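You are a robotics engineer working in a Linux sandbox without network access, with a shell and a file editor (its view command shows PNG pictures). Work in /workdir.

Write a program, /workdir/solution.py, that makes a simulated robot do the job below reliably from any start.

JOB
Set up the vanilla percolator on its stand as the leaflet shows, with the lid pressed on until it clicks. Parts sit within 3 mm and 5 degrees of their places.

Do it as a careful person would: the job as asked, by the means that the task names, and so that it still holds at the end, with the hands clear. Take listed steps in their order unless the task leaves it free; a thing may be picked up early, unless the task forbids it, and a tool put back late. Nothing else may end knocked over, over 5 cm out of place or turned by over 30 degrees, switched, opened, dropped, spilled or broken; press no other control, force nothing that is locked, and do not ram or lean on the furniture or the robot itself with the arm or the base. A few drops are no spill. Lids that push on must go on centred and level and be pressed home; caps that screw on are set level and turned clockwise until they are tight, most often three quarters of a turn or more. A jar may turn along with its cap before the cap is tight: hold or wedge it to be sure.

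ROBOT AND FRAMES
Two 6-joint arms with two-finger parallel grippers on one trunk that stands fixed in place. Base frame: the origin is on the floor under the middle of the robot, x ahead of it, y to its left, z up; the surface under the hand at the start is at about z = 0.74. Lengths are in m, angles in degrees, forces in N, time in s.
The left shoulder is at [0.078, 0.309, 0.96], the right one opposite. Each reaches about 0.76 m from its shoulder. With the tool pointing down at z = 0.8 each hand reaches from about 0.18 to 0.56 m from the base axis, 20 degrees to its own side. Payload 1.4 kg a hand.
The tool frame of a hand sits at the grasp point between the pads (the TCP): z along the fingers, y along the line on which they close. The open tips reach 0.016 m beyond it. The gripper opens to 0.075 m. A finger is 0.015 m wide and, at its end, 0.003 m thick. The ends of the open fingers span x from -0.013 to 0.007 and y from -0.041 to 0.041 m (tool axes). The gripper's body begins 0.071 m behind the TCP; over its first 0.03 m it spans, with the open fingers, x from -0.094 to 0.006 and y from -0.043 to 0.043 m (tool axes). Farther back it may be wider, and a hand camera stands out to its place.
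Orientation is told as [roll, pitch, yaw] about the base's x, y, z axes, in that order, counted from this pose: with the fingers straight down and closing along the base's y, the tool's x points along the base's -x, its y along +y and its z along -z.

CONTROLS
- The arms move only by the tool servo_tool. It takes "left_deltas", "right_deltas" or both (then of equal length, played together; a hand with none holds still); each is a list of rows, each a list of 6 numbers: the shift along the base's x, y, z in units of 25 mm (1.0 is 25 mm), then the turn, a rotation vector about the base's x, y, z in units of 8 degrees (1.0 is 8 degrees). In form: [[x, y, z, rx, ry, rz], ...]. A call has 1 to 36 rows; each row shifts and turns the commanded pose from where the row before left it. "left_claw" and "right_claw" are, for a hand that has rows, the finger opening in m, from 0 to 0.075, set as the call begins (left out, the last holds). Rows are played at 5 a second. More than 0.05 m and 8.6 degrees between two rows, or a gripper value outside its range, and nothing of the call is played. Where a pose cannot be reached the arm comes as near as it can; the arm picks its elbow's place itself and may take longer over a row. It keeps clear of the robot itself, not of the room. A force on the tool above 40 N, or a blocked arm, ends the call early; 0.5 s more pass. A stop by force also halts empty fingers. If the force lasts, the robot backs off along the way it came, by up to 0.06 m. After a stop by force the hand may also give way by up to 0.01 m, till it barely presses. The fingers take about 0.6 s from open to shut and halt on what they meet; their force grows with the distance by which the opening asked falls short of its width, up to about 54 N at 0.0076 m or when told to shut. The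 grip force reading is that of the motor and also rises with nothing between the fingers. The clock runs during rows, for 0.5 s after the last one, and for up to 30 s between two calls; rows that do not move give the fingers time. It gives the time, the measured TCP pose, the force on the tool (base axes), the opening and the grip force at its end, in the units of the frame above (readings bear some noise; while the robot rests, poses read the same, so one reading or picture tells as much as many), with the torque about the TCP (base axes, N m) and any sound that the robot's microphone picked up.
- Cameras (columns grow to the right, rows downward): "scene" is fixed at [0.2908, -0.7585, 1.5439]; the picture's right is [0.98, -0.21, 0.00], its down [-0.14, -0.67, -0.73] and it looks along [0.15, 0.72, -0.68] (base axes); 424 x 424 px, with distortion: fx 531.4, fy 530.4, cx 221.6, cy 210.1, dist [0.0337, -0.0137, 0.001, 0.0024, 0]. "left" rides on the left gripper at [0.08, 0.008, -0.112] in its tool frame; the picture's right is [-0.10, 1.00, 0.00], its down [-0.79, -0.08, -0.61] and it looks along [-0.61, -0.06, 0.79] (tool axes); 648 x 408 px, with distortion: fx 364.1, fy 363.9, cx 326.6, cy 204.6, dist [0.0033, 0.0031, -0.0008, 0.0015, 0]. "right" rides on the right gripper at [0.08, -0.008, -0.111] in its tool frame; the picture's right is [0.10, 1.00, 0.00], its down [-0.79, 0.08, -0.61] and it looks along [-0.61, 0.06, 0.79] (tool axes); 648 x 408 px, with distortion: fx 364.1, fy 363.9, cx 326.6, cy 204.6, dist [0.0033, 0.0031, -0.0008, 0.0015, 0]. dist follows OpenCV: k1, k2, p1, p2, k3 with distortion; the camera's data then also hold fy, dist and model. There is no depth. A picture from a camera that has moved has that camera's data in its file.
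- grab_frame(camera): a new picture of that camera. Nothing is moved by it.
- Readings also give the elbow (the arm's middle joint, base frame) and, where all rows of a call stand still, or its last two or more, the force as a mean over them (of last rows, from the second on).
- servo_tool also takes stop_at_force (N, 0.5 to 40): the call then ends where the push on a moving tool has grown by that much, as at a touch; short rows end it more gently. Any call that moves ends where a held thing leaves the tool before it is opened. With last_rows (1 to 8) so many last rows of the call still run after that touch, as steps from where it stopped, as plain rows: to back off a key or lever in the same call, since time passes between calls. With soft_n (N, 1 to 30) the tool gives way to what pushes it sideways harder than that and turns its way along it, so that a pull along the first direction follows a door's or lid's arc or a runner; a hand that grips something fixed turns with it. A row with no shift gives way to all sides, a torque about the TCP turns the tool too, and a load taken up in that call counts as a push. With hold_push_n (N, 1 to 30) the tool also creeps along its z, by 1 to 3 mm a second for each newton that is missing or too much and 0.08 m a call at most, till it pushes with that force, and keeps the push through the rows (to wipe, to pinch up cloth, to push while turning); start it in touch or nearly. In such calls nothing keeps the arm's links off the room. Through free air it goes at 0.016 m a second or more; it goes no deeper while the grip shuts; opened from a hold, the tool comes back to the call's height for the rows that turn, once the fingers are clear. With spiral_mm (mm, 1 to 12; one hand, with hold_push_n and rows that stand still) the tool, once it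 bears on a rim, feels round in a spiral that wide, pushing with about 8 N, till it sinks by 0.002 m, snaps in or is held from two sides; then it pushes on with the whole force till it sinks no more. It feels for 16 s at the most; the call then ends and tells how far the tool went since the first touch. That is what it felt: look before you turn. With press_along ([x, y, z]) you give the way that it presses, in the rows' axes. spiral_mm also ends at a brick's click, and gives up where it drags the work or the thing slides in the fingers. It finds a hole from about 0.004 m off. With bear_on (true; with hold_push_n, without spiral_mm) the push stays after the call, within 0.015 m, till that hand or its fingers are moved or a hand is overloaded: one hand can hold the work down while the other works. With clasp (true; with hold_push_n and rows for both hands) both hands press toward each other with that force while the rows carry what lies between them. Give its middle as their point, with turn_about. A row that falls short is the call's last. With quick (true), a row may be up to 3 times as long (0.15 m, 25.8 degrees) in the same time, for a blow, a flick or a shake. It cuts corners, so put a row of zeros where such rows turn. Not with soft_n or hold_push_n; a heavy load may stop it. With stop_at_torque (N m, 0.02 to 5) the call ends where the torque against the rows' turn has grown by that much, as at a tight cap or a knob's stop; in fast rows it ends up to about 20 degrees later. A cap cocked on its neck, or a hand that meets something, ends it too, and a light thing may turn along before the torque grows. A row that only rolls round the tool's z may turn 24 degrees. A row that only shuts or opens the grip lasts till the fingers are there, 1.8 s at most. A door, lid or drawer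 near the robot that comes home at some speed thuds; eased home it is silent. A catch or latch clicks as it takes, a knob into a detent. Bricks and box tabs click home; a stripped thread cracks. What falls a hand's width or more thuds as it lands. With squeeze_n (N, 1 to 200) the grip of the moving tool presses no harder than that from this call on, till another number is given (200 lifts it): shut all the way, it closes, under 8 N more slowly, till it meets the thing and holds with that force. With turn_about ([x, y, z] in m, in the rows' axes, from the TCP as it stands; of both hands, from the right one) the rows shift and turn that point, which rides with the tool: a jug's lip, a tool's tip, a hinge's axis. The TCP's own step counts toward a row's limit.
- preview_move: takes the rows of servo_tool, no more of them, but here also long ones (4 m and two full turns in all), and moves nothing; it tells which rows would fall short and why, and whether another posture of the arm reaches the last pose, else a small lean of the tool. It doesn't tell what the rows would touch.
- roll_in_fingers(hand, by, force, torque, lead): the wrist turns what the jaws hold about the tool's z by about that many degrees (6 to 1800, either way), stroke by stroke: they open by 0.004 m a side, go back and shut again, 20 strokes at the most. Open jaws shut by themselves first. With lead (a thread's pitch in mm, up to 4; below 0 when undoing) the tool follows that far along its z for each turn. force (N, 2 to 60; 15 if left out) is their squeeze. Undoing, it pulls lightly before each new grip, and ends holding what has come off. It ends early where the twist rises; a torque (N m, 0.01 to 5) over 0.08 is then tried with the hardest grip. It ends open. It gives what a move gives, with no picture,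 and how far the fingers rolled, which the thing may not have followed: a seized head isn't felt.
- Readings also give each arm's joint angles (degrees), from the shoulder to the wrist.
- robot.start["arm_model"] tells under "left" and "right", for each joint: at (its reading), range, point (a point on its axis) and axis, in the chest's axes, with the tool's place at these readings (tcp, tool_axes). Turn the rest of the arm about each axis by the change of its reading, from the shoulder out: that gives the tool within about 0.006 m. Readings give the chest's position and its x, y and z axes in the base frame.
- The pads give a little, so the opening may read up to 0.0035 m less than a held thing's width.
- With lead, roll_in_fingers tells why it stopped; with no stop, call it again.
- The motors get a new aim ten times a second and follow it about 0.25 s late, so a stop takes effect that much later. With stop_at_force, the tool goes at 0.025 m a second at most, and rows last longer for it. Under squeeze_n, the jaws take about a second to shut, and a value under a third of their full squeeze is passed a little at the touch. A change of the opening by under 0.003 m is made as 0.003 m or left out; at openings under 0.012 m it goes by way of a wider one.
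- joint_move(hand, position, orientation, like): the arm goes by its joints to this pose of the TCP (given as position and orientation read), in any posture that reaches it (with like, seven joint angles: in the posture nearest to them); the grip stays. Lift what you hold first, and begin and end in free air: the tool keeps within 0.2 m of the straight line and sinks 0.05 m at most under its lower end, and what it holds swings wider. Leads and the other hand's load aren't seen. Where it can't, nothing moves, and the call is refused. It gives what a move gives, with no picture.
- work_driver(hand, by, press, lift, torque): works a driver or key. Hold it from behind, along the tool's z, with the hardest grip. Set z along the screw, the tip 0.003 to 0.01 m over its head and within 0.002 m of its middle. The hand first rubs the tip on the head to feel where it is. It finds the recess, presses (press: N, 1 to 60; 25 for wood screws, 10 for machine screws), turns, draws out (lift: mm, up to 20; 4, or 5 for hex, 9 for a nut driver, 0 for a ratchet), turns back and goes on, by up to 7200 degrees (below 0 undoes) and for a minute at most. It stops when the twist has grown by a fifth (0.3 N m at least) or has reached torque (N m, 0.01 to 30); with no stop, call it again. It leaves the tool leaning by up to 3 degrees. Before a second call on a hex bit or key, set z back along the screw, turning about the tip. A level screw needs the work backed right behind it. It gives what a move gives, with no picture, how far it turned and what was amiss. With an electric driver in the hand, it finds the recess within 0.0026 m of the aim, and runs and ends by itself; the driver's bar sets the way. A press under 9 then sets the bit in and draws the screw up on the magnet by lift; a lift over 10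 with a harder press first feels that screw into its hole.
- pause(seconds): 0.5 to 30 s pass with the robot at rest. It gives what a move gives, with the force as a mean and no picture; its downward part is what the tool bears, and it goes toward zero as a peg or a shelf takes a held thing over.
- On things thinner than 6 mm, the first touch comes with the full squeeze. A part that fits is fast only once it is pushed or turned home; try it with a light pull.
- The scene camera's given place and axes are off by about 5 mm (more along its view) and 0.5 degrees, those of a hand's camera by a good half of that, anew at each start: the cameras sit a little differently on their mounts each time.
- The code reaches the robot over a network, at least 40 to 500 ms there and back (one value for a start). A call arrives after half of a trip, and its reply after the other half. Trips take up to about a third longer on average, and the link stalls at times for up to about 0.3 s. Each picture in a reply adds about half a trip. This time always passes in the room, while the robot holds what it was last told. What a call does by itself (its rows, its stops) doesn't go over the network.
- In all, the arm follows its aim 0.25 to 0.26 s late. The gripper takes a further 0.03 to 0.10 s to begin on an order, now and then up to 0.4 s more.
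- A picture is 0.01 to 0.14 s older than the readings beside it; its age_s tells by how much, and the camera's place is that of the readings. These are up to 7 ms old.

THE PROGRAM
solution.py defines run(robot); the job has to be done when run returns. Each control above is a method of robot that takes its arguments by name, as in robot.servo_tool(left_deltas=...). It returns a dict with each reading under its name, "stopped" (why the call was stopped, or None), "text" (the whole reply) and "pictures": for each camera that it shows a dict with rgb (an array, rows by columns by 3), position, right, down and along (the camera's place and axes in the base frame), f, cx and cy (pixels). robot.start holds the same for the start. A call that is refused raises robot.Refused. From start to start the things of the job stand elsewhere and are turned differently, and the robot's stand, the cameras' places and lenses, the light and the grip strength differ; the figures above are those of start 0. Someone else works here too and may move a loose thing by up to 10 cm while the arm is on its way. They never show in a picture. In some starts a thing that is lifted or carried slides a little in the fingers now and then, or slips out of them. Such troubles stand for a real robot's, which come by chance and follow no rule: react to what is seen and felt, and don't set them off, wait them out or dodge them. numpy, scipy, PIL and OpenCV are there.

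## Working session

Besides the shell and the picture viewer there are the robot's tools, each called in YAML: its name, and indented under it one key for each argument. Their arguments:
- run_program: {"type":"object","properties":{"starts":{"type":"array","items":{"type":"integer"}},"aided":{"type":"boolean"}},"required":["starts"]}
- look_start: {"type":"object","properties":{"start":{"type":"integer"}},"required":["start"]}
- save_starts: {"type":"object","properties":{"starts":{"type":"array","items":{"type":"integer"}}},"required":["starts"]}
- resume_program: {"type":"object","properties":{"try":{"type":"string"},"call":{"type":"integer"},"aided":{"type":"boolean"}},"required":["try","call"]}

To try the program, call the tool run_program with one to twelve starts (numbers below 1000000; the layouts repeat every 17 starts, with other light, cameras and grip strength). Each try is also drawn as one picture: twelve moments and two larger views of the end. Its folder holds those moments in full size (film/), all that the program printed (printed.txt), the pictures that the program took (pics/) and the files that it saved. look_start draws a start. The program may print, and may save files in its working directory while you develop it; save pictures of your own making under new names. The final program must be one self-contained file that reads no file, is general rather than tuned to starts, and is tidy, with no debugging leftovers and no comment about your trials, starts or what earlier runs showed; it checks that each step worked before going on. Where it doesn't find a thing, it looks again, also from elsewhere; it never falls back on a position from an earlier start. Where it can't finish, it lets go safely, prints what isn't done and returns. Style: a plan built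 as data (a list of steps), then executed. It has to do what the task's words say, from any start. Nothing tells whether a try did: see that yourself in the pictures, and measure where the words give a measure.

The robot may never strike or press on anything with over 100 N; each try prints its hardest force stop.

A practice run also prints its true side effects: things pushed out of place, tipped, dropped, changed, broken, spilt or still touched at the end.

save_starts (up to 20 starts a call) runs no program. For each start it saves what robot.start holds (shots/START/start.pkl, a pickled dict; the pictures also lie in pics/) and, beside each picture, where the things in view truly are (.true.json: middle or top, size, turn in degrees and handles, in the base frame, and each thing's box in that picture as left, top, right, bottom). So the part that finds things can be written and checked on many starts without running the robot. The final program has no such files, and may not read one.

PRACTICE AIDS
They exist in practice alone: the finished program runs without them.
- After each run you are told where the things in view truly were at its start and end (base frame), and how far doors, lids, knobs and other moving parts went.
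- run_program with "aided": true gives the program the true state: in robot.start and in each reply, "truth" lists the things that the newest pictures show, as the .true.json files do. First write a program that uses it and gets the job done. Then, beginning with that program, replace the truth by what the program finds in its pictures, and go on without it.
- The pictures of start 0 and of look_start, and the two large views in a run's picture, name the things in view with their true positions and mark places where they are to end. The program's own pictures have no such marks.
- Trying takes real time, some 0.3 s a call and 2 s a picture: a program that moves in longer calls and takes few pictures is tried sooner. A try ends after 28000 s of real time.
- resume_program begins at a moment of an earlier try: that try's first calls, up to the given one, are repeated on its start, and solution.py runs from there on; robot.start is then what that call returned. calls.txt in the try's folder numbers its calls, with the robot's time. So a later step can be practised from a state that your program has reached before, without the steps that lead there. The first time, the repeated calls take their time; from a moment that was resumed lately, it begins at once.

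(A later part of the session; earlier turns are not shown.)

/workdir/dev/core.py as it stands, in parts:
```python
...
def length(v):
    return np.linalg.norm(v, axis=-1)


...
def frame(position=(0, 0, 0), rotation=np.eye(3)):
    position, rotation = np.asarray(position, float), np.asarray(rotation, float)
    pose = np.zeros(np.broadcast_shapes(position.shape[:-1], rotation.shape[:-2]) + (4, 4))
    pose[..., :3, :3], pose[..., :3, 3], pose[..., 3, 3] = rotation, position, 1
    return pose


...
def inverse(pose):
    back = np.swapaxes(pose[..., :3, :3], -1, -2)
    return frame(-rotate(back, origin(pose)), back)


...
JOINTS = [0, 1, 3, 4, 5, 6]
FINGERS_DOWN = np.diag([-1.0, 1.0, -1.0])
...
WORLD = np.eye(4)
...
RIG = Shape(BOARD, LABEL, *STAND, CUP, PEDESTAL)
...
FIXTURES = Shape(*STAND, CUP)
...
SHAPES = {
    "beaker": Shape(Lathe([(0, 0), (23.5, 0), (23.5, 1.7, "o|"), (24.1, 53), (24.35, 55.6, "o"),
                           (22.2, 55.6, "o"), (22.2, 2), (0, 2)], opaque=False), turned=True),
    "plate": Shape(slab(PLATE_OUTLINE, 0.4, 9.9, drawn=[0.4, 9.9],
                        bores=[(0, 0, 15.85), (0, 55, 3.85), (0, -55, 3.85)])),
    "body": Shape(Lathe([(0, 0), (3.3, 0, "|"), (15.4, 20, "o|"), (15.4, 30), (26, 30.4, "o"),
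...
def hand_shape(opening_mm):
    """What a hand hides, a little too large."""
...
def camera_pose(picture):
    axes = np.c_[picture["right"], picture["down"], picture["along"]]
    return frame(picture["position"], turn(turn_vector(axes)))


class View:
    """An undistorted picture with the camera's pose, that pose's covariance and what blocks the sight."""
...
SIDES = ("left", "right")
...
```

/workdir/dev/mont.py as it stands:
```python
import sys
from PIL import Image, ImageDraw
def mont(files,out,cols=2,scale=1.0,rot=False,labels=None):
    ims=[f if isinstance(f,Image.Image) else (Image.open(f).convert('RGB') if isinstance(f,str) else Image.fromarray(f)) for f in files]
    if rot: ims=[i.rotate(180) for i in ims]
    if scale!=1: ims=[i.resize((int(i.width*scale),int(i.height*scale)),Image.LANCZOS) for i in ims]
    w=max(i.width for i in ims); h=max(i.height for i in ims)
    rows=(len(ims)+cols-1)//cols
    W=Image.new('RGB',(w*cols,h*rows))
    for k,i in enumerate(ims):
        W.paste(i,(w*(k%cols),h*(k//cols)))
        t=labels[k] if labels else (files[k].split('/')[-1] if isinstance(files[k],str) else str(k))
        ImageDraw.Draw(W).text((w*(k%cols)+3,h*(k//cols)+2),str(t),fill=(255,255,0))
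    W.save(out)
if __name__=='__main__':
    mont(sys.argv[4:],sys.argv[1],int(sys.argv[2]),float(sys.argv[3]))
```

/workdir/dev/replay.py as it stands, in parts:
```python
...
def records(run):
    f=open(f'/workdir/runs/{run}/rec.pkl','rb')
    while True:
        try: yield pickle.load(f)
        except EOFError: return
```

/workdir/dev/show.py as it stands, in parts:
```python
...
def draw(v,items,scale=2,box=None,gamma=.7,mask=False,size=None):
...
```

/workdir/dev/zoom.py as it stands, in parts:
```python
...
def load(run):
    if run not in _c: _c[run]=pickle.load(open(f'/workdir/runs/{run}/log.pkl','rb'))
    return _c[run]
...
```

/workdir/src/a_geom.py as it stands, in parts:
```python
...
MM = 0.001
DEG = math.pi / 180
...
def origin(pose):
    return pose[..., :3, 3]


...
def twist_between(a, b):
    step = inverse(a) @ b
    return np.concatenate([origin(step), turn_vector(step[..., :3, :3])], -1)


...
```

```bash
cd /workdir && cat dev/show.py dev/replay.py dev/rec.py dev/state.py && cat src/e_vision.py src/f_calib.py
```

```text
from core import *
from mont import mont
def draw(v,items,scale=2,box=None,gamma=.7,mask=False,size=None):
    "items: (shape,pose[,colour]); box: (world point, radius m)"
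    im=(255*(v.rgb/255.)**gamma).astype(np.uint8)
    if mask: im=im.copy(); im[v.open_area()==0]//=2
    im=cv2.resize(im,None,fx=scale,fy=scale,interpolation=cv2.INTER_CUBIC)
    for it in items:
        P,_,_=v.outline(it[0],it[1],v.pose)
        for u in v.project(apply(inverse(v.pose)@it[1],P)): cv2.circle(im,tuple(((u+.5)*scale-.5).round().astype(int)),1,it[2] if len(it)>2 else (255,0,0),-1)
    if box is not None:
        C=point_at(inverse(v.pose),box[0]); u=np.clip(v.project(C),0,v.size-1); r=int(np.clip(box[1]/max(C[2],.03)*v.focal[0]*scale,8,600))
        im=cv2.getRectSubPix(im,(2*r,2*r),(float(u[0]*scale),float(u[1]*scale)))
    if size: im=cv2.resize(im,(size,size*im.shape[0]//im.shape[1]),interpolation=cv2.INTER_AREA)
    return np.ascontiguousarray(im[::-1,::-1])
import pickle
class Replay:
    def __init__(s,run):
        s.f=open(f'/workdir/runs/{run}/rec.pkl','rb'); s.start=pickle.load(s.f)[2]; s.n=0
    class Refused(Exception): pass
    def __getattr__(s,name):
        def call(**k):
            n,k0,r=pickle.load(s.f); s.n+=1
            assert n==name,(s.n,n,name); return r
        return call
def records(run):
    f=open(f'/workdir/runs/{run}/rec.pkl','rb')
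    while True:
        try: yield pickle.load(f)
        except EOFError: return
import pickle,time,sys,traceback
class Recorder:
    "logs every reply, so that a try can be replayed offline"
    def __init__(s,robot):
        s.r=robot; s.start=robot.start; s.Refused=robot.Refused; s.f=open('rec.pkl','wb'); s.put('start',{},robot.start); s.n=0; s.truth={}; s.note(robot.start)
    def put(s,name,k,r): pickle.dump((name,k,r),s.f); s.f.flush()
    def note(s,r):
        for t in r.get('truth') or []: s.truth[t['name']]=dict(t,call=s.n)
    def __getattr__(s,name):
        def call(**k):
            s.n+=1; r=getattr(s.r,name)(**k); s.put(name,k,r); s.note(r); return r
        return call
def state_of(c):
    return dict(cal={k:v for k,v in c.calibration.__dict__.items() if k!='chains'},chains={s:ch.__dict__ for s,ch in c.chains.items()},aims=c.aims,trims=c.trims,places=c.places,seated=c.seated,last_seen=c.last_seen,sounds=c.sounds,
        holds={s:h and h.__dict__ for s,h in c.holds.items()},fv={s:len(v) for s,v in c.finger_views.items()})
def revive(robot,path,reply=None):
    import pickle; d=pickle.load(open(path,'rb')); c=Cell.__new__(Cell); c.robot=robot; c.reply=reply or robot.start; c.sounds=[]; c.wary=False
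    c.chains={s:Chain.__new__(Chain) for s in SIDES}
    for s in SIDES: c.chains[s].__dict__.update(d['chains'][s])
    c.calibration=Calibration.__new__(Calibration); c.calibration.__dict__.update(d['cal'],chains=c.chains)
    c.aims,c.trims,c.places,c.seated,c.last_seen=d['aims'],d['trims'],d['places'],d['seated'],d.get('last_seen',{}); c.sounds=d.get('sounds',[])
    c.holds={s:h and Hold(**h) for s,h in d['holds'].items()}; c.finger_views={s:[None]*4 for s in SIDES}
    return c
# ---------------------------------------------------------------- fitting shapes to pictures

DIRECTIONS = 12
DARK = 40.0
FAINT = 0.04


def camera_pose(picture):
    axes = np.c_[picture["right"], picture["down"], picture["along"]]
    return frame(picture["position"], turn(turn_vector(axes)))


class View:
    """An undistorted picture with the camera's pose, that pose's covariance and what blocks the sight."""

    def __init__(self, picture):
        self.focal = np.array([picture["f"], picture["fy"]])
        self.centre = np.array([picture["cx"], picture["cy"]])
        self.size = np.array(picture["rgb"].shape[1::-1])
        lens = np.array([[self.focal[0], 0, self.centre[0]], [0, self.focal[1], self.centre[1]], [0, 0, 1]])
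        maps = cv2.initUndistortRectifyMap(lens, np.array(picture["dist"], float), None, lens,
                                           tuple(self.size), cv2.CV_32FC1)
        self.rgb = cv2.remap(np.ascontiguousarray(picture["rgb"][..., :3]), *maps, cv2.INTER_CUBIC,
                             borderMode=cv2.BORDER_REPLICATE)
        self.reading = camera_pose(picture)
        self.pose, self.doubt = np.eye(4), spread(0.01, 0.001)
        self.side, self.placed, self.hand = None, False, None
        self.blockers, self.explained, self.cached = [], [], {}

    def project(self, points):
        """Pixels of points that are given in the camera's axes."""
        return points[..., :2] / np.maximum(points[..., 2:], MM) * self.focal + self.centre

    def shows(self, points, margin=4):
        """Whether points in the camera's axes are in the picture and not behind the camera's own hand."""
        pixels = self.project(points)
        shown = (points[:, 2] > 0.03) & ((pixels > margin) & (pixels < self.size - 1 - margin)).all(1)
        if self.hand:
            shape, tool = self.hand
            shown &= ~shape.hides(apply(inverse(tool), points), origin(inverse(tool)))
        return shown

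    def smooth(self):
        if "smooth" not in self.cached:
            self.cached["smooth"] = cv2.GaussianBlur(self.rgb.astype(np.float32), (0, 0), 0.7)
        return self.cached["smooth"]

    def open_area(self):
        """A mask of the picture without the camera's own hand."""
        if "open" in self.cached:
            return self.cached["open"]
        mask = np.zeros(self.size[::-1], np.uint8)
        mask[3:-3, 3:-3] = 1
        if self.hand:
            shape, tool = self.hand
            for solid in shape.solids:
                corners = apply(tool, solid.cloud)
                if corners[:, 2].min() > 0.01:
                    cv2.fillConvexPoly(mask, cv2.convexHull(self.project(corners).round().astype(np.int32)), 0)
        return self.cached.setdefault("open", cv2.erode(mask, np.ones((5, 5), np.uint8)))

    def explain(self, shape, pose):
        """Takes the edges of a known thing out of the maps that guide a search."""
        if shape in self.explained:
            return
        self.explained.append(shape)
        self.blockers = self.blockers + [(shape, pose)] * shape.turned
        points, directions, _ = self.outline(shape, pose, self.pose)
        ends = [self.project(apply(inverse(self.pose) @ pose, points + reach * directions)) for reach in (-6 * MM, 6 * MM)]
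        mask = self.open_area().copy()
        cv2.polylines(mask, list(np.stack(ends, 1).round().astype(np.int32)), False, 0, 5)
        self.cached = {"open": self.open_area(), "unexplained": mask & self.cached.get("unexplained", mask)}

    def edge_layers(self):
        """Per direction, how clearly an edge of that direction runs through each second pixel."""
        if "edges" not in self.cached:
            light = np.log(self.smooth() + DARK)
            across, down = (cv2.Sobel(light, cv2.CV_32F, *order, scale=1 / 8) for order in ((1, 0), (0, 1)))
            xx, yy, xy = dot(across, across), dot(down, down), dot(across, down)
            slope, angle = np.sqrt(xx + yy), np.arctan2(2 * xy, xx - yy) / 2
            rows, columns = np.indices(slope.shape, np.float32)
            ridge = self.cached.get("unexplained", self.open_area()) > 0
            for sense in (1, -1):
                ridge &= slope >= cv2.remap(slope, columns + sense * np.cos(angle), rows + sense * np.sin(angle),
                                            cv2.INTER_LINEAR)
            floor = max(0.6 * FAINT, 2.6 * float(np.median(slope)))
            strength = slope[ridge] ** 4 / (slope[ridge] ** 4 + floor ** 4)
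            cells = rows[ridge].astype(int) // 2, columns[ridge].astype(int) // 2
            layers = np.zeros((DIRECTIONS, *((self.size[::-1] + 1) // 2)), np.float32)
            for index, layer in enumerate(layers):
                np.maximum.at(layer, cells, strength * np.cos(angle[ridge] - index * math.pi / DIRECTIONS) ** 12)
            self.cached["edges"] = (255 * layers).astype(np.uint8)
        return self.cached["edges"]

    def variety(self):
        """How much the edges round each second pixel run in all directions, as those of a part do."""
        if "variety" not in self.cached:
            layers = [cv2.blur(layer.astype(np.float32), (35, 35)) for layer in self.edge_layers()]
            self.cached["variety"] = np.sort(layers, 0)[:2 * DIRECTIONS // 3].mean(0)
        return self.cached["variety"]

    def edge_maps(self, reach):
        """Per direction, how well the edges within reach of each second pixel fit that direction."""
        if reach not in self.cached:
            disc = cv2.getStructuringElement(cv2.MORPH_ELLIPSE, (1 + 2 * (reach // 3),) * 2)
            maps = np.array([cv2.GaussianBlur(cv2.dilate(layer, disc), (0, 0), reach / 4)
                             for layer in self.edge_layers()], np.float32) / 255
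            area = self.open_area()[::2, ::2]
            self.cached[reach] = (100 * (maps - 0.7 * maps.mean(0) - 0.1) * area).astype(np.int8)
        return self.cached[reach]

    def evidence(self, poses, points, directions, reach):
        """For each pose in the camera's axes, how well the edge points lie on edges of the picture."""
        maps, poses = self.edge_maps(reach), poses.astype(np.float32)
        turned = np.swapaxes(poses[:, :3, :3], 1, 2)
        x, y, z = np.moveaxis(points.astype(np.float32) @ turned + poses[:, None, :3, 3], -1, 0)
        dx, dy, dz = np.moveaxis(directions.astype(np.float32) @ turned, -1, 0)
        z = np.maximum(z, np.float32(MM))
        x, y = x / z, y / z
        way = np.rint(np.arctan2(x * dz - dx, dy - y * dz) * (DIRECTIONS / math.pi)).astype(np.int32) % DIRECTIONS
        column, row = (np.clip(value * float(focal / 2) + float(centre / 2 + 0.25), 0, count - 1).astype(np.int32)
                       for value, focal, centre, count in zip((x, y), self.focal, self.centre, maps.shape[:0:-1]))
        return maps[way, row, column].mean(1) / 100

    def in_sight(self, shape, pose, camera, points):
        """Which points of a shape are in the picture and not behind something else."""
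        shown = self.shows(apply(inverse(camera) @ pose, points))
        for solid, place in self.blockers:
            if solid is not shape and shown.any():
                back = inverse(place)
                shown[shown] = ~solid.hides(apply(back @ pose, points[shown]), point_at(back, origin(camera)))
        return shown

    def outline(self, shape, pose, camera):
        """The edge points of a shape that this view shows from the given camera pose, and their number in all."""
        points, directions = shape.edges(point_at(inverse(pose), origin(camera)))
        shown = self.in_sight(shape, pose, camera, points)
        return points[shown], directions[shown], len(points)

    def nearest_edges(self, pixels, normals, width):
        """For each pixel, the offset of the likeliest edge along its normal, and how clear that edge is."""
        reach = int(2.5 * width + 3)
        offsets = np.arange(-reach, reach + 0.1, 0.5)
        profile = 0
        for side in (-1.5, 0, 1.5):
            track = (pixels + side * normals[:, ::-1] * [-1, 1])[:, None] + offsets[:, None] * normals[:, None]
            profile = profile + cv2.remap(self.smooth(), track.astype(np.float32), None, cv2.INTER_CUBIC,
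                                          borderMode=cv2.BORDER_REPLICATE) / 3
        slope = length(profile[:, 2:] - profile[:, :-2]) / (profile.mean((1, 2))[:, None] + DARK)
        before, here, after, offsets = slope[:, :-2], slope[:, 1:-1], slope[:, 2:], offsets[2:-2]
        peak = (here > before) & (here >= after)
        best = np.arange(len(pixels)), (peak * here / (here + 2 * FAINT)
                                        * np.exp(-0.5 * (offsets / width) ** 2)).argmax(1)
        before, here, after = before[best], here[best], after[best]
        offset = offsets[best[1]] + peak[best] * 0.25 * (before - after) / np.minimum(before - 2 * here + after, -1e-9)
        return offset, peak[best] * here ** 2 / (here ** 2 + FAINT ** 2)


@dataclass
class Fit:
    """A shape's pose as the views show it."""
    pose: np.ndarray
    doubt: np.ndarray
    cameras: list
    knowledge: list  # per view, what its edges alone tell about the camera's pose
    matched: np.ndarray  # per view, the edge points that were found in the picture
    shown: np.ndarray  # per view, the edge points that ought to be there
    cover: np.ndarray  # per view, the share of the shape's edges that is in sight
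    surprise: float  # the squared distance from the expected pose, in standard deviations
    views: list

    @property
    def quality(self):
        return self.matched.sum() / (self.shown.sum() + 10)


def align(shapes, expected, doubt, views, widths, start=None):
    """Moves a shape, and the cameras within their own doubt, till its edges lie on those in the views."""
    shapes = shapes if isinstance(shapes, list) else [shapes] * len(views)
    pose, cameras = start or (expected, [view.pose for view in views])
    priors = [np.linalg.inv(cov + spread(1e-3, 1e-4)) for cov in [doubt] + [view.doubt for view in views]]
    count, last_width = len(views), None
    prior = np.zeros((6 * count + 6,) * 2)
    for index, block in enumerate(priors):
        prior[6 * index:6 * index + 6, 6 * index:6 * index + 6] = block
    for width in widths:
        if width != last_width:
            outlines = [view.outline(shape, pose, camera) for shape, view, camera in zip(shapes, views, cameras)]
        last_width, rows, offsets, weights, owners = width, [np.zeros((0, len(prior)))], [[]], [[]], [[]]
        for index, (view, camera, (points, directions, _)) in enumerate(zip(views, cameras, outlines)):
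            if len(points) == 0:
                continue
            seen = inverse(camera) @ pose
            places = apply(seen, points)
            pixels = view.project(places)
            normals = unit(view.project(apply(seen, points + 0.1 * MM * directions)) - pixels)[:, ::-1] * [1, -1]
            offset, weight = view.nearest_edges(pixels, normals, width)
            pull = np.c_[normals, -dot(normals, places[:, :2]) / places[:, 2]] * view.focal[0] / places[:, 2:]
            own = pull @ seen[:3, :3]
            row = np.zeros((len(points), len(prior)))
            row[:, :6] = np.c_[own, np.cross(points, own)]
            row[:, 6 * index + 6:6 * index + 12] = -np.c_[pull, np.cross(places, pull)]
            rows.append(row), offsets.append(offset), weights.append(weight), owners.append([index] * len(points))
        rows, offsets, weights, owners = (np.concatenate(items) for items in (rows, offsets, weights, owners))
        strayed = np.concatenate([twist_between(expected, pose)]
                                 + [twist_between(view.pose, camera) for view, camera in zip(views, cameras)])
        step = np.zeros(len(prior))
        for _ in range(4):
            trust = weights / (1 + ((offsets - rows @ step) / (0.8 * width)) ** 2) ** 2 / max(width, 1) ** 2
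            known = rows.T @ (rows * trust[:, None])
            step = np.linalg.solve(known + prior, rows.T @ (trust * offsets) - prior @ strayed)
        pose = nudged(pose, step[:6])
        cameras = [nudged(camera, step[6 * index + 6:6 * index + 12]) for index, camera in enumerate(cameras)]
    hits = weights * np.exp(-0.5 * ((offsets - rows @ step) / 0.9) ** 2)
    return Fit(pose, np.linalg.inv(known + prior)[:6, :6], cameras,
               [known[6 * index + 6:6 * index + 12, 6 * index + 6:6 * index + 12] for index in range(count)],
               np.array([hits[owners == index].sum() for index in range(count)]),
               np.array([len(points) for points, _, _ in outlines]),
               np.array([len(points) / max(total, 1) for points, _, total in outlines]),
               float((strayed + step) @ prior @ (strayed + step)), views)


def likely_twists(doubt, judge, reaches, count, keep, seed=0):
    """The few twists within a covariance that a judge likes best, found from coarse to fine."""
    random = np.random.default_rng(seed)
    values, vectors = np.linalg.eigh(doubt)
    root = vectors * np.sqrt(np.maximum(values, 0))
    trials, jitter = random.normal(size=(2 * count, 6)), 0.5
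    trials[0] = 0
    for reach in reaches:
        merit = judge(trials @ root.T, reach) - 0.002 * dot(trials, trials)
        ranked = trials[np.argsort(-merit)]
        best = ranked[:count // 25]
        blend = random.choice(best, count) - random.choice(best, count)
        bred = random.choice(best, count) + jitter * (0.6 * blend + 0.25 * random.normal(size=(count, 6)))
        trials, jitter = np.vstack([best, bred]), 0.8 * jitter
    chosen = [ranked[0]]
    for trial in ranked[1:count // 10]:
        if len(chosen) < keep and length(trial - np.array(chosen)).min() > 1:
            chosen.append(trial)
    return np.array(chosen) @ root.T
# ---------------------------------------------------------------- from readings to the world

SIDES = ("left", "right")
LINK_WEIGHTS = np.array([11.8, 9.8, 3.9, 9.8])
STAND_GUESS = np.array([0.52, -0.07, 0.748])


class Calibration:
    """Learns from pictures of the stand where the cameras truly are when the arms give their readings.

    The unknowns are the stand's place (x, y, yaw) and, for each arm, the offset of its foot, the zero
    errors of its joints, the give of its hinges under their own weight and the seat of its camera.
    """

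    PER_ARM = 22
    ARM_MEAN = np.r_[np.zeros(4), -0.9 * DEG, np.zeros(7), np.array([0, 0, 0.22, 0.5]) * DEG, np.zeros(6)]
    ARM_SPREAD = np.r_[np.array([7, 4, 3]) * MM,
                       np.array([0.3, 0.4, 0.3, 0.5, 0.6, 0.8, 2.3, 2.3, 2.3, 0.05, 0.08, 0.2, 0.4]) * DEG,
                       np.full(3, 3 * MM), np.full(3, 0.3 * DEG)]

    def __init__(self, chains, mounts):
        self.chains, self.mounts = chains, mounts
        self.mean = np.r_[np.zeros(3), self.ARM_MEAN, self.ARM_MEAN]
        self.weight = np.diag(np.r_[0.04, 0.08, 1.5 * DEG, self.ARM_SPREAD, self.ARM_SPREAD] ** -2.0)
        self.values, self.doubt = self.mean.copy(), np.linalg.inv(self.weight)
        self.records = {side: [] for side in SIDES}
        self.tools = {side: inverse(mount) for side, mount in mounts.items()}

    def columns(self, side):
        return 3 + SIDES.index(side) * self.PER_ARM + np.arange(self.PER_ARM)

    def world_from_base(self, values=None):
        values = self.values if values is None else values
        return inverse(shifted(spin(values[..., 2]), STAND_GUESS + values[..., :3] * [1, 1, 0]))

    def camera(self, side, reading, values=None):
        """The camera's pose in the world for a reading of the tool's pose."""
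        chain = self.chains[side]
        values = self.values if values is None else values
        own = values[..., self.columns(side)]
        links = chain.links(chain.solve(reading)[0])
        points, axes = point_at(links, chain.points), rotate(links, chain.axes)
        masses = np.concatenate([(points[..., 1:4, :] + points[..., 2:5, :]) / 2,
                                 0.6 * points[..., 5:, :] + 0.4 * origin(reading)[..., None, :]], -2)
        errors = own[..., 6:12] + np.zeros(points.shape[:-1])
        for joint in range(1, 5):
            levers = masses[..., joint - 1:, :] - points[..., joint, None, :]
            moment = np.cross(LINK_WEIGHTS[joint - 1:] @ levers, -UP)
            errors[..., joint] += own[..., 11 + joint] * dot(moment, axes[..., joint, :])
        moves = hinge(points, axes * errors[..., None])
        warp = self.world_from_base(values) @ shifted(hinge(chain.points[0], own[..., 3:6]), own[..., :3])
        for joint in range(6):
            warp = warp @ moves[..., joint, :, :]
        return nudged(warp @ reading @ self.mounts[side], own[..., 16:])

    def tool(self, side, reading):
        return self.camera(side, reading) @ self.tools[side]

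    def reading_for(self, side, tool, rounds=3):
        """The reading at which the tool truly has this pose."""
        reading = inverse(self.world_from_base()) @ tool
        for _ in range(rounds):
            reading = reading @ inverse(self.tool(side, reading)) @ tool
        return reading

    def slopes(self, side, reading):
        trials = self.camera(side, reading, self.values + 1e-5 * np.eye(len(self.values)))
        return twist_between(self.camera(side, reading), trials).T / 1e-5

    def play(self, side, slopes):
        """Covariance of the camera's pose from the play in the joints."""
        joints = slopes[:, self.columns(side)[6:12]] * [0.08, 0.04, 0.04, 0.08, 0.08, 0.08] * DEG
        return joints @ joints.T + spread(0.3, 0.04)

    def expect(self, side, reading):
        """The camera's pose and its covariance."""
        slopes = self.slopes(side, reading)
        return self.camera(side, reading), slopes @ self.doubt @ slopes.T + self.play(side, slopes)

    def learn(self, side, reading, camera, knowledge):
        slopes = self.slopes(side, reading)
        knowledge = np.linalg.solve(np.eye(6) + knowledge @ self.play(side, slopes), knowledge)
        self.records[side].append([reading, camera, knowledge, slopes])
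        young = len(self.records[side]) < 8
        for attempt in range(3 if young else 1):
            known, pull = self.weight.copy(), self.weight @ (self.mean - self.values)
            for name, records in self.records.items():
                if young and attempt == 1 and name == side:
                    for record in records:
                        record[3] = self.slopes(name, record[0])
                if records:
                    readings, cameras, knowledges, rows = (np.array(items) for items in zip(*records))
                    misses = twist_between(self.camera(name, readings), cameras)
                    misfit = np.einsum("ni,nij,nj->n", misses, knowledges, misses)
                    trust = 1 / (1 + misfit / 20)
                    if name == side and attempt == 0:
                        trust[-1] = 1
                    weighted = (trust[:, None, None] * knowledges @ rows).reshape(-1, len(pull))
                    known += rows.reshape(-1, len(pull)).T @ weighted
                    pull += weighted.T @ misses.ravel()
            self.doubt = np.linalg.inv(known)
            self.values = self.values + self.doubt @ pull


def blur_of(view, doubt, points):
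    """How many pixels points in the camera's axes may be off, given the camera's covariance."""
    shifts = -np.concatenate([np.broadcast_to(np.eye(3), (len(points), 3, 3)), -skew(points)], 2)
    ray = unit(points)
    shifts = shifts - ray[:, :, None] * (ray[:, None] @ shifts)
    return np.median(np.sqrt(np.einsum("nij,jk,nik->n", shifts, doubt, shifts)) / points[:, 2]) * view.focal[0]


def sight_rig(view):
    """The camera's pose as the board and the stand show it, or None."""
    world, sure = np.eye(4), np.zeros((6, 6))
    points, directions, _ = view.outline(RIG, world, view.pose)
    if len(points) < 25:
        return None
    blur = blur_of(view, view.doubt, apply(inverse(view.pose), points))
    if blur < 2.5:
        fits = [align(RIG, world, sure, [view], [2.5, 2.5, 1.5, 1, 1])]
    else:
        if blur > 15:
            points, directions = RIG.edges(origin(view.pose))
        thin = 1 + len(points) // 250
        points, directions = points[::thin], directions[::thin]
        gain = 2 if blur > 15 else 1

        def judge(twists, reach):
            return gain * view.evidence(inverse(nudged(view.pose, twists)), points, directions, reach)

        reaches = [reach for reach in (20, 20, 12, 12, 6, 6, 3, 3) if reach < 2.5 * blur]
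        twists = likely_twists(view.doubt, judge, reaches, 4000 if blur > 15 else 1000, 4)
        fits = [align(RIG, world, sure, [view], [4, 4, 2.5, 2.5, 1.5, 1, 1], (world, [nudged(view.pose, twist)]))
                for twist in twists]
    fit = max(fits, key=lambda fit: fit.matched[0] - 0.3 * fit.shown[0] - 0.3 * fit.surprise)
    needed = (0.55, 120) if blur > 8 else (0.45, 15)
    return fit if fit.quality > needed[0] and fit.matched[0] > needed[1] and fit.surprise < 60 else None


def sight_fingers(views, openings, nominal):
    """The tool's pose in the axes of its camera, from the outline of the fingers."""
    shapes, doubt = [finger_lines(opening) for opening in openings], spread(3.2, 0.3)
    edges = [shape.solids[0].lines for shape in shapes]

    def judge(twists, reach):
        return np.mean([view.evidence(nudged(nominal, twists), *lines, reach) for view, lines in zip(views, edges)], 0)

    fits = [align(shapes, nominal, doubt, views, [3, 2, 1.5, 1, 1], (nudged(nominal, twist), [np.eye(4)] * len(views)))
            for twist in likely_twists(doubt, judge, (20, 12, 6, 6, 3, 3), 600, 3)]
    return max(fits, key=lambda fit: fit.quality)
```

```bash
cd /workdir && export OMP_NUM_THREADS=1 OPENBLAS_NUM_THREADS=1 && cat > dev/fitv.py <<'EOF'
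"""fitv.py RUN n1 n2 ... : draws the logged fits whose call number is given -> /tmp/fit.png"""
import sys,pickle; sys.path.insert(0,'/workdir/dev')
from show import *
def fits(run):
    f=open(f'/workdir/runs/{run}/fits.pkl','rb')
    while True:
        try: yield pickle.load(f)
        except EOFError: return
def shape_of(k): return SHAPES[k] if k in SHAPES else FIXTURES if k=='FIXTURES' else hand_shape(k)
def view_of(d):
    v=View.__new__(View); v.__dict__.update(d); v.rgb=cv2.imdecode(d['rgb'],1); v.hand=(hand_shape(d['hand'][0]),d['hand'][1]); v.blockers=[(shape_of(k),p) for k,p in d['blockers']]; return v
if __name__=='__main__':
    ims=[]; want=[a.split(':') for a in sys.argv[2:]]
    for n,who,name,pose,cams,views in fits(sys.argv[1]):
        if any(int(w[0])==n and (len(w)==1 or w[1]==name) for w in want):
            for d,cam in zip(views,cams):
                v=view_of(d); print(n,who,name,v.side,'doubt mm/deg',(np.sqrt(np.diag(v.doubt))/np.r_[[MM]*3,[DEG]*3]).round(2),'cam',(origin(v.pose)*1e3).round(),'moved',(twist_between(v.pose,cam)/np.r_[[MM]*3,[DEG]*3]).round(1))
                v.pose=cam
                ims.append(draw(v,[(RIG,WORLD,(0,255,0)),(SHAPES[name],pose)],scale=1))
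    rows=[np.hstack(ims[i:i+2]+[np.zeros_like(ims[0])]*(len(ims[i:i+2])==1)) for i in range(0,len(ims),2)]
    cv2.imwrite('/tmp/fit.png',np.vstack(rows)[...,::-1])
EOF
python3 dev/fitv.py 016_start64 266 272 274; grep -n "identify" runs/016_start64/log.txt | head -2 | cut -c1-600
```

```text
266 sight_rest lid right doubt mm/deg [0.7  0.5  0.53 0.12 0.11 0.12] cam [ -42. -280.  237.] moved [ 0.  -0.1 -0.1  0.   0.   0. ]
272 recall lid right doubt mm/deg [0.69 0.48 0.53 0.12 0.11 0.12] cam [ -50. -281.  254.] moved [-0.3 -0.2 -0.1  0.  -0.   0. ]
272 recall lid right doubt mm/deg [0.54 0.75 0.76 0.11 0.13 0.14] cam [  11. -443.  231.] moved [-0.2  0.5  0.3 -0.1 -0.  -0.1]
274 sight_rest lid right doubt mm/deg [0.67 0.55 0.56 0.12 0.12 0.11] cam [ -25. -313.  235.] moved [-0.1 -0.1 -0.1  0.  -0.   0. ]
15:identify 12 missing [] hints [] {'plate': '[ 80.1 200.3  7.2] tilt 0.6', 'basket': '[ -72.9 -332.2  12.4] tilt 89.1', 'disc': '[ -2.9 -122.3  -0.2] tilt 0.4', 'lid': '[ 91.6 -286.6  -0.2] tilt 0.2', 'sieve': '[-102.9  84.1  -0.3] tilt 0.1', 'body': '[-65.3 176.4  1.0] tilt 0.1', 'beaker': '[-54.7 326.0 -0.5] tilt 16.5'}
284:identify 2 missing [] hints [] {'lid': '[ 98.8 -287.7  0.9] tilt 0.6'}
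```

View /tmp/fit.png

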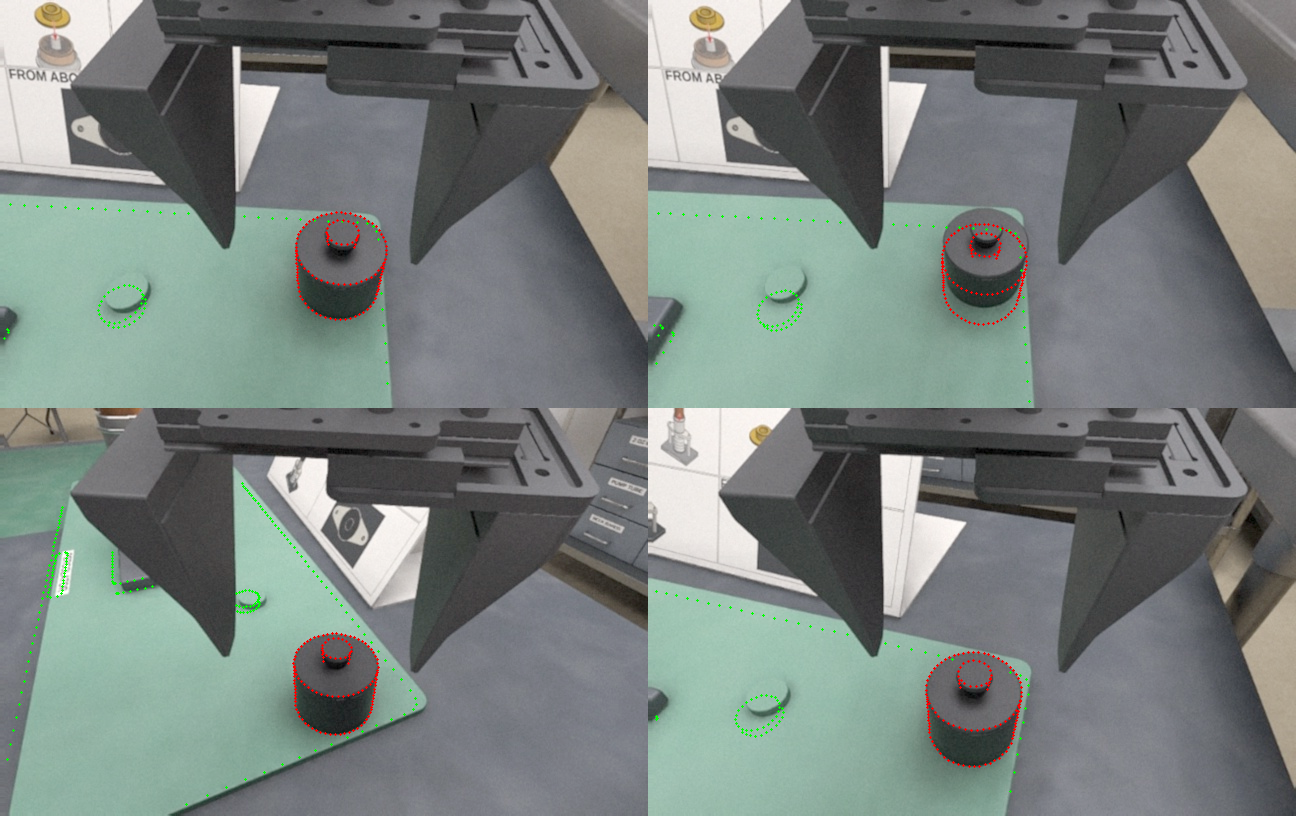

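```bash
cd /workdir && export OMP_NUM_THREADS=1 OPENBLAS_NUM_THREADS=1 && cat > /tmp/q.py <<'EOF'
import sys; sys.path.insert(0,'/workdir/dev')
from replay import records
import numpy as np
for n,(name,k,r) in enumerate(records('016_start64')):
    if 263<=n<=282:
        print(n,name,r['time'],r.get('right_position'),r.get('right_orientation'),r.get('right_joint angles'),r.get('right_wrist_force'),r.get('right_moment'),[ (c,round(p['age_s'],2)) for c,p in r['pictures'].items()])
EOF
python3 /tmp/q.py | cut -c1-230; grep " r travel" runs/016_start64/log.txt | cut -c1-110 | sed 's/ \+/ /g' | head -40
```

```text
#2 t5 r travel n10 [-122.4 -53.7 198.8] lag [ 0.1 -1.0 0.5] F [1.3, 0.8, 1.1] w75.0 
#4 t8 r travel n7 [-172.1 -118.1 166.1] lag [ 0.9 -0.1 1.0] F [-0.5, 0.4, 0.3] w75.0 
#6 t12 r travel n13 [-170.3 -304.9 164.9] lag [ 0.1 0.3 -0.5] F [1.5, -0.2, 1.0] w75.0 
#8 t16 r travel n8 [-112.6 -230.2 167.5] lag [-0.1 -1.6 -0.8] F [-2.3, -0.4, 0.1] w75.0 
#10 t19 r travel n9 [ -36.8 -307.5 158.3] lag [1.2 0.6 1.4] F [-0.4, 0.1, 0.4] w75.0 
#12 t23 r travel n14 [ -6.6 -99.4 145.6] lag [ 0.3 -2.1 1.2] F [-2.3, -1.0, 0.1] w75.0 
#14 t27 r travel n17 [-181.6 -294.3 212.8] lag [ 1.3 -0.2 0.9] F [1.9, 1.3, 0.9] w75.0 
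#41 t101 r travel n19 [-101.0 -140.0 81.2] lag [ 2.2 -1.3 1.3] F [0.3, -0.9, -0.1] w75.0 
#56 t120 r travel n19 [-190.7 -289.5 210.2] lag [-1.1 1.4 -1.9] F [-3.4, 0.3, -2.5] w75.0 
#72 t155 r travel n26 [-165.9 -48.0 165.6] lag [ 0.5 -0.5 1.3] F [-0.5, -0.3, 1.2] w75.0 
#87 t173 r travel n17 [-191.9 -291.1 210.4] lag [-1.2 0.3 -1.5] F [-0.7, 0.7, -0.8] w75.0 
#103 t204 r travel n19 [ -67.8 -154.0 176.0] lag [-0.4 -2.1 -0.1] F [-1.1, 0.8, -0.1] w75.0 
#120 t225 r travel n19 [-191.7 -290.9 210.0] lag [-0.7 0.6 -2.1] F [-1.2, 0.7, 0.1] w75.0 
#135 t254 r travel n19 [ -68.7 -155.4 240.1] lag [-1.0 -2.5 -0.1] F [0.5, -0.5, 0.2] w75.0 
#153 t284 r travel n37 [ -65.7 -257.7 137.1] lag [-0.7 -0.5 0.2] F [-2.2, -0.9, -0.9] w75.0 
#155 t289 r travel n8 [ -67.2 -337.0 125.0] lag [-0.9 0.5 1.9] F [-0.8, 0.9, 0.7] w75.0 
#157 t292 r travel n9 [ -70.5 -359.6 62.1] lag [ 1.3 -1.0 3.6] F [0.4, 0.7, -0.1] w65.1 
#168 t315 r travel n50 basket [ -94.6 -281.0 43.5] tilt 90.5 lag [-2.5 -1.2 -1.1] F [-1.0, 0.2, 0.4] w42.9 
#176 t326 r travel n7 [-118.2 -270.4 117.5] lag [-1.1 -1.7 -3.7] F [-1.3, -0.7, -0.8] w75.0 
#178 t328 r travel n5 [-101.8 -271.2 126.2] lag [ 0.3 -2.0 -0.7] F [-1.9, -0.5, -0.7] w75.0 
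#180 t331 r travel n8 [ -25.2 -279.6 73.9] lag [1.3 0.3 0.6] F [-3.2, 0.3, 0.1] w64.8 
#192 t354 r travel n44 basket [ -1.3 -5.9 198.1] tilt 1.1 lag [-0.3 -3.3 -5.7] F [0.2, -1.6, 1.8] w42.6 
#228 t409 r travel n25 [ -68.7 -151.2 153.6] lag [-2.3 -1.2 -0.8] F [-2.4, -0.8, 0.5] w74.7 
#230 t412 r travel n10 [ -34.2 -137.9 51.0] lag [-0.8 -1.2 -4.5] F [1.2, 1.9, -0.8] w39.6 
#241 t430 r travel n25 disc [ 0.5 -5.4 202.2] tilt 0.3 lag [ 0.8 -4.0 -0.9] F [4.1, 0.7, 0.4] w22.8 
#265 t468 r travel n18 [ 45.7 -276.2 128.2] lag [-4.1 0.0 -7.1] F [-5.4, 1.2, -2.3] w74.7 
#267 t470 r travel n5 [ 47.1 -277.6 130.0] lag [ 2.7 -0.7 0.1] F [6.6, 0.5, 1.3] w74.7 
#269 t472 r travel n5 [ 42.5 -277.6 150.1] lag [-0.3 -0.9 -1.5] F [-7.4, 0.2, -1.1] w74.7 
#271 t476 r travel n16 [ 55.3 -349.4 138.2] lag [ 0.4 -0.1 -4.2] F [-0.8, 0.5, -0.1] w74.7 
#273 t480 r travel n14 [ 67.9 -289.6 134.2] lag [12.5 -3.0 -0.1] F [-9.4, 0.8, -1.7] w74.7 
#275 t482 r travel n6 [ 47.2 -275.3 121.3] lag [ -2.0 -0.7 -10.3] F [8.0, -0.5, 1.7] w74.7 
#277 t485 r travel n5 [ 48.5 -277.4 155.1] lag [ 0.9 -3.0 3.9] F [-3.0, 0.7, -0.5] w74.7 
#279 t489 r travel n16 [ 74.4 -200.9 125.5] lag [ 0.3 -2.5 -5.4] F [2.4, 0.8, -0.2] w74.7 
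#281 t493 r travel n16 [ 74.4 -274.8 136.7] lag [19.0 -0.6 3.1] F [-10.8, 0.3, -2.7] w74.7 
#283 t495 r travel n5 [ 38.7 -273.6 146.6] lag [-1.1 -0.0 -5.5] F [9.5, -1.2, 1.8] w74.7 
#285 t500 r travel n16 [ 53.1 -345.7 140.1] lag [ 0.9 0.3 -2.3] F [-1.4, 0.7, -0.8] w74.7 
#287 t507 r travel n29 [ 105.5 -213.7 150.2] lag [32.8 1.6 3.1] F [-9.7, -1.7, -3.9] w74.7 
#289 t511 r travel n16 [ -3.3 -274.9 126.1] lag [ 6.1 -0.8 1.3] F [4.8, -0.4, 1.2] w74.7 
#291 t517 r travel n16 [-117.0 -65.0 190.2] lag [ 1.5 -3.0 -4.1] F [-4.7, -3.4, -1.6] w74.7 
#293 t520 r travel n8 [-171.1 -117.2 164.9] lag [2.0 0.6 0.0] F [-0.3, -0.2, 0.5] w74.7 Traceback (most recent call last):
  File "/tmp/q.py", line 6, in <module>
    print(n,name,r['time'],r.get('right_position'),r.get('right_orientation'),r.get('right_joint angles'),r.get('right_wrist_force'),r.get('right_moment'),[ (c,round(p['age_s'],2)) for c,p in r['pictures'].items()])
                 ~^^^^^^^^
KeyError: 'time'
```

```bash
cd /workdir && export OMP_NUM_THREADS=1 OPENBLAS_NUM_THREADS=1 && cat > /tmp/q.py <<'EOF'
import sys; sys.path.insert(0,'/workdir/dev')
from replay import records
import numpy as np
for n,(name,k,r) in enumerate(records('016_start64')):
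    if 259<=n<=294 and name!='grab_frame':
        print(n,r['time'],r.get('right_position'),r.get('right_orientation'),r.get('right_joint angles'),r.get('right_wrist_force'),r.get('right_moment'))
    elif 259<=n<=294: print(n,[(c,round(p['age_s'],2),np.round(p['position'],4)) for c,p in r['pictures'].items()], [k for k in r.keys()] if n==266 else '')
EOF
python3 /tmp/q.py | cut -c1-200; sed -n '/^#241/,/^#265/p' runs/016_start64/log.txt | grep "^#" | cut -c1-150 | sed 's/ \+/ /g'
```

```text
259 452.9 [0.5033, -0.0285, 0.9586] [0.6, -45.6, 28.2] [31.9, 24.7, 0.0, 88.6, 21.2, 92.0, 2.6] [2.4, 0.5, 1.2] [-0.07, 0.1, 0.01]
260 454.6 [0.5036, -0.028, 0.9587] [0.6, -45.7, 28.3] [31.9, 24.7, 0.0, 88.6, 21.0, 92.0, 2.6] [1.5, -0.2, 0.7] [-0.04, -0.01, 0.04]
261 457.2 [0.4796, -0.0435, 0.9938] [0.7, -45.9, 28.1] [31.9, 17.3, 0.0, 90.8, 26.1, 92.1, 2.6] [-0.2, -1.2, -1.7] [0.01, -0.03, -0.01]
262 [('right', 0.04, array([ 0.3643, -0.1147,  1.0136]))] 
263 [('left', 0.03, array([0.5064, 0.2606, 1.0247]))] 
264 463.4 [0.4793, -0.043, 0.9938] [0.7, -45.8, 28.2] [32.0, 17.3, 0.0, 90.8, 26.1, 92.1, 2.7] [1.6, 0.0, 0.7] [0.02, -0.04, 0.0]
265 467.7 [0.558, -0.3172, 0.8794] [-1.4, -11.4, -2.3] [-1.5, 57.5, 0.0, 41.3, 69.8, 91.6, 0.8] [-5.4, 1.2, -2.3] [-0.02, -0.04, -0.04]
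266 [('right', 0.04, array([ 0.4586, -0.3177,  0.9741]))] ['stopped', 'text', 'taken', 'truth', 'pictures']
267 469.9 [0.5601, -0.3187, 0.8854] [-1.4, -20.5, -2.7] [-1.7, 44.9, 0.0, 63.6, 51.0, 91.7, 1.0] [6.6, 0.5, 1.3] [0.0, 0.08, -0.01]
268 [('right', 0.02, array([ 0.4462, -0.3182,  0.9615]))] 
269 471.8 [0.5548, -0.3188, 0.9019] [-1.4, -12.8, -2.7] [-1.7, 54.7, 0.0, 41.5, 71.1, 91.6, 0.9] [-7.4, 0.2, -1.1] [-0.03, -0.05, 0.0]
270 [('right', 0.03, array([ 0.4512, -0.319 ,  0.9911]))] 
271 476.0 [0.5663, -0.3926, 0.8923] [-6.1, -14.4, 61.1] [-9.6, 53.9, 0.0, 45.1, 70.3, 78.6, -68.8] [-0.8, 0.5, -0.1] [0.0, -0.02, -0.05]
272 [('right', 0.03, array([ 0.5122, -0.4827,  0.9803]))] 
273 480.1 [0.5802, -0.3307, 0.8876] [-3.0, -15.0, 10.1] [-2.5, 60.9, 0.0, 33.3, 70.6, 89.7, -12.1] [-9.4, 0.8, -1.7] [0.01, -0.23, 0.05]
274 [('right', 0.01, array([ 0.4768, -0.351 ,  0.9749]))] 
275 482.5 [0.5602, -0.3163, 0.8759] [-1.2, -18.7, -2.6] [-1.5, 47.3, 0.0, 61.5, 52.6, 91.6, 1.0] [8.0, -0.5, 1.7] [0.04, 0.09, 0.03]
276 [('right', 0.01, array([ 0.4485, -0.3166,  0.9529]))] 
277 484.6 [0.5607, -0.3186, 0.9073] [-1.2, -13.5, -2.7] [-1.7, 56.2, 0.0, 37.4, 72.9, 91.4, 0.9] [-3.0, 0.7, -0.5] [-0.08, -0.01, 0.07]
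278 [('right', 0.02, array([ 0.4557, -0.3179,  0.9947]))] 
279 488.8 [0.5863, -0.2386, 0.8818] [5.7, -24.8, -67.1] [9.3, 56.1, 0.0, 44.1, 67.6, 112.5, 72.8] [2.4, 0.8, -0.2] [0.01, 0.02, 0.0]
280 [('right', 0.03, array([ 0.523 , -0.1361,  0.9478]))] 
281 493.4 [0.5868, -0.3157, 0.8907] [-1.3, -17.0, -2.5] [-1.3, 61.1, 0.0, 32.3, 69.7, 91.6, 1.1] [-10.8, 0.3, -2.7] [-0.03, -0.35, 0.04]
282 [('right', 0.04, array([ 0.4785, -0.3157,  0.9747]))] 
283 495.3 [0.551, -0.3145, 0.8978] [-1.4, -11.5, -2.3] [-1.2, 54.9, 0.0, 41.9, 71.6, 91.6, 1.1] [9.5, -1.2, 1.8] [0.03, 0.04, -0.06]
284 [('right', 0.04, array([ 0.4522, -0.3154,  0.9921]))] 
285 499.5 [0.5642, -0.3887, 0.8942] [-6.1, -14.7, 61.4] [-9.3, 52.6, 0.0, 47.1, 69.4, 78.3, -68.7] [-1.4, 0.7, -0.8] [-0.02, 0.01, -0.05]
286 [('right', 0.03, array([ 0.5102, -0.4792,  0.9813]))] 
287 507.1 [0.6171, -0.2533, 0.9085] [13.2, -19.8, -69.2] [5.0, 60.1, 0.0, 31.1, 70.1, 104.7, 69.5] [-9.7, -1.7, -3.9] [0.05, -0.63, 0.03]
288 [('right', 0.04, array([ 0.5468, -0.1608,  0.9816]))] 
289 511.2 [0.509, -0.3158, 0.8887] [-1.2, -37.0, -2.9] [-1.3, 19.7, 0.0, 107.7, 15.6, 92.2, 1.3] [4.8, -0.4, 1.2] [0.03, 0.04, -0.02]
290 [('right', 0.02, array([ 0.3785, -0.3143,  0.9294]))] 
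291 517.0 [0.3943, -0.0895, 0.9475] [-0.5, -22.3, 30.9] [32.5, 16.2, 0.0, 93.7, 47.8, 91.2, 1.5] [-4.7, -3.4, -1.6] [-0.01, -0.06, -0.09]
292 [('right', 0.03, array([ 0.2977, -0.1544,  1.0204]))] 
293 519.5 [0.3394, -0.1435, 0.9118] [-0.4, -1.2, 27.9] [29.3, 20.6, 0.0, 95.5, 62.7, 90.4, 1.4] [-0.3, -0.2, 0.5] [0.01, -0.02, 0.0]
294 [('right', 0.02, array([ 0.2701, -0.1877,  1.0213]))] 
#241 t430 r travel n25 disc [ 0.5 -5.4 202.2] tilt 0.3 lag [ 0.8 -4.0 -0.9] F [4.1, 0.7, 0.4] w22.8 
#242 t431 r settle n3 disc [ -1.2 -1.6 199.7] tilt 0.3 lag [-0.4 -2.9 -0.3] F [-2.9, -2.8, 1.4] w22.8 
#243 t437 l travel n23 [-13.3 169.9 267.9] lag [ 0.6 4.0 -0.9] F [-1.8, 0.2, -1.2] w75.0 
#246 t438 r hover n3 disc [ 1.0 0.7 194.3] tilt 0.6 lag [ 1.3 -2.0 2.9] F [0.1, -1.1, 1.3] w22.8 
#247 t440 r settle n3 disc [ 0.4 -0.9 189.8] tilt 0.2 lag [ 1.7 -2.8 1.8] F [-3.5, -2.0, 0.2] w22.8 
#248 t441 r hover n3 disc [ -0.9 -0.0 185.1] tilt 0.1 lag [ 0.3 -1.7 2.0] F [0.6, 0.1, 0.8] w22.8 
#251 t443 r settle n3 disc [ 0.3 0.1 180.4] tilt 0.2 lag [ 1.0 -0.9 -2.7] F [2.6, 1.3, 2.3] w22.8 
#252 t444 r settle n3 disc [ -1.7 0.3 182.2] tilt 0.3 lag [-0.7 -0.2 -6.3] F [-2.0, -1.7, -1.7] w22.8 
#253 t445 r settle n3 disc [ 0.1 -0.7 186.3] tilt 0.2 lag [-0.1 -0.9 -5.6] F [-0.7, -0.2, -0.8] w22.8 
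#254 t447 r sink n3 disc [ 0.7 -0.6 181.6] tilt 0.2 lag [ 0.3 -1.0 -1.7] F [2.1, 1.8, 0.6] w22.8 
#255 t448 r sink n3 disc [ 0.3 -0.2 181.4] tilt 0.1 lag [ 0.9 -0.8 -1.1] F [1.2, 0.9, 0.7] w22.8 
#256 t449 r sink n3 disc [ -0.4 -0.4 178.7] tilt 0.1 lag [ 1.0 -1.2 -3.1] F [-2.4, -2.3, -0.8] w22.8 
#257 t450 r sink n4 disc [ 0.4 -0.6 171.6] tilt 0.3 lag [ 1.0 -1.3 1.5] F [-0.4, 0.2, 0.3] w22.8 
#258 t452 r sink n3 disc [ 0.2 -0.3 170.6] tilt 0.3 lag [ 1.4 -1.4 1.3] F [0.1, 0.6, 0.2] w22.8 
#259 t453 r sink n3 disc [ -0.7 -0.2 168.6] tilt 0.3 lag [ 1.1 -1.7 0.1] F [2.4, 0.5, 1.2] w22.8 
#260 t455 r grip n4 [ -5.6 -1.8 189.5] lag [ 1.4 -1.2 0.2] F [1.5, -0.2, 0.7] w36.6 
#261 t457 r run n10 [-29.6 -16.8 224.8] lag [ 1.7 -2.1 -4.5] F [-0.2, -1.2, -1.7] w36.6 
#264 t463 l travel n23 [-192.6 370.2 210.3] lag [ 0.4 1.7 -1.7] F [1.5, 0.1, 0.2] w75.0 
#265 t468 r travel n18 [ 45.7 -276.2 128.2] lag [-4.1 0.0 -7.1] F [-5.4, 1.2, -2.3] w74.7 
```

```bash
cd /workdir && export OMP_NUM_THREADS=1 OPENBLAS_NUM_THREADS=1 && cat > /tmp/q.py <<'EOF'
import sys,glob; sys.path.insert(0,'/workdir/dev')
from core import *
from replay import records
np.set_printoptions(precision=1,suppress=True,linewidth=200)
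def rd(r,side): return frame(r[side+'_position'],Rotation.from_euler('xyz',r[side+'_orientation'],degrees=True).as_matrix()@FINGERS_DOWN)
for run in sys.argv[1:]:
  print(run); allv=[]
  for n,(name,k,r) in enumerate(records(run)):
    if name=='start': M={s:inverse(rd(r,s))@camera_pose(r['pictures'][s]) for s in SIDES}; last=r
    elif name=='grab_frame':
        s=k['camera']; tw=twist_between(rd(last,s)@M[s],camera_pose(r['pictures'][s])); allv.append(length(tw[:3])*1e3)
        if length(tw[:3])>1.5e-3 or length(tw[3:])>.5*DEG: print(' ',n,s,tw[:3]*1e3,tw[3:]/DEG,np.array(last[s+'_joint angles'])[JOINTS],r['pictures'][s]['age_s'])
    else: last=r
  print(np.percentile(allv,[50,90]))
EOF
python3 /tmp/q.py 016_start64 016_start56 016_start52 016_start65 | cut -c1-200
```

```text
016_start64
  266 right [ 0.4  1.4 -0.2] [-0.5 -0.2 -0. ] [-1.5 57.5 41.3 69.8 91.6  0.8] 0.041
  270 right [ 0.1 -2.2  0.3] [ 0.6  0.  -0.1] [-1.7 54.7 41.5 71.1 91.6  0.9] 0.031
  276 right [ 0.2 -2.8  1.3] [ 0.4 -0.  -0.1] [-1.5 47.3 61.5 52.6 91.6  1. ] 0.014
  278 right [ 1.3 -2.7  0.4] [ 0.6  0.1 -0.2] [-1.7 56.2 37.4 72.9 91.4  0.9] 0.018
  284 right [-0.1  1.7  0.5] [-0.8 -0.1  0. ] [-1.2 54.9 41.9 71.6 91.6  1.1] 0.035
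[0.7 1.1]
016_start56
  130 right [-1.3 -0.7 -1. ] [0.1 0.1 0. ] [  5.2  38.6  72.5  52.3  38.9 -71. ] 0.118
  234 left [-0.1 -2.9  0. ] [ 0.7 -0.1 -0.2] [ 19.6  57.5  32.7  65.1  80.8 -12.2] 0.117
  295 right [-1.4 -0.9  0.3] [-0.1 -0.1  0.1] [  0.2  35.8 106.   -5.7  88.1  -3.3] 0.116
[0.9 1.3]
016_start52
  89 left [-1.1  1.1  1.9] [ 0.  -0.1  0.1] [ 14.   58.1  62.6  35.6  58.5 -53.6] 0.028
  104 left [-1.4  0.4  0.4] [-0.   0.1  0.1] [ 36.4  48.9  60.   36.1  68.1 -31.7] 0.04
  154 left [-1.2  0.7  0.8] [-0.   0.1  0.1] [ 18.1  22.4  97.6  24.9  46.5 -48.9] 0.044
  160 left [-1.2  0.7  0.8] [-0.   0.1  0.1] [ 18.1  22.4  97.6  24.9  46.5 -48.9] 0.036
  182 left [-0.9  1.1  0.7] [-0.   0.1  0.1] [ 23.5   7.8 103.7  22.6  57.9 -30.7] 0.03
  189 left [-0.8  1.1  0.7] [0.  0.1 0.1] [ 23.5   7.8 103.6  22.6  57.9 -30.7] 0.03
  224 left [-1.1  1.   0.4] [-0.   0.2  0.1] [ 20.7   3.5 113.6   9.4  51.9 -27.9] 0.041
  262 left [-1.2  0.8  0.7] [-0.   0.1  0.1] [ 15.1  40.9  46.8  72.2  40.3 -69.6] 0.045
  273 left [-1.2  0.8  0.7] [-0.   0.1  0.1] [ 15.1  40.9  46.7  72.3  40.3 -69.6] 0.055
[0.5 1.5]
016_start65
[0.6 0.8]
```

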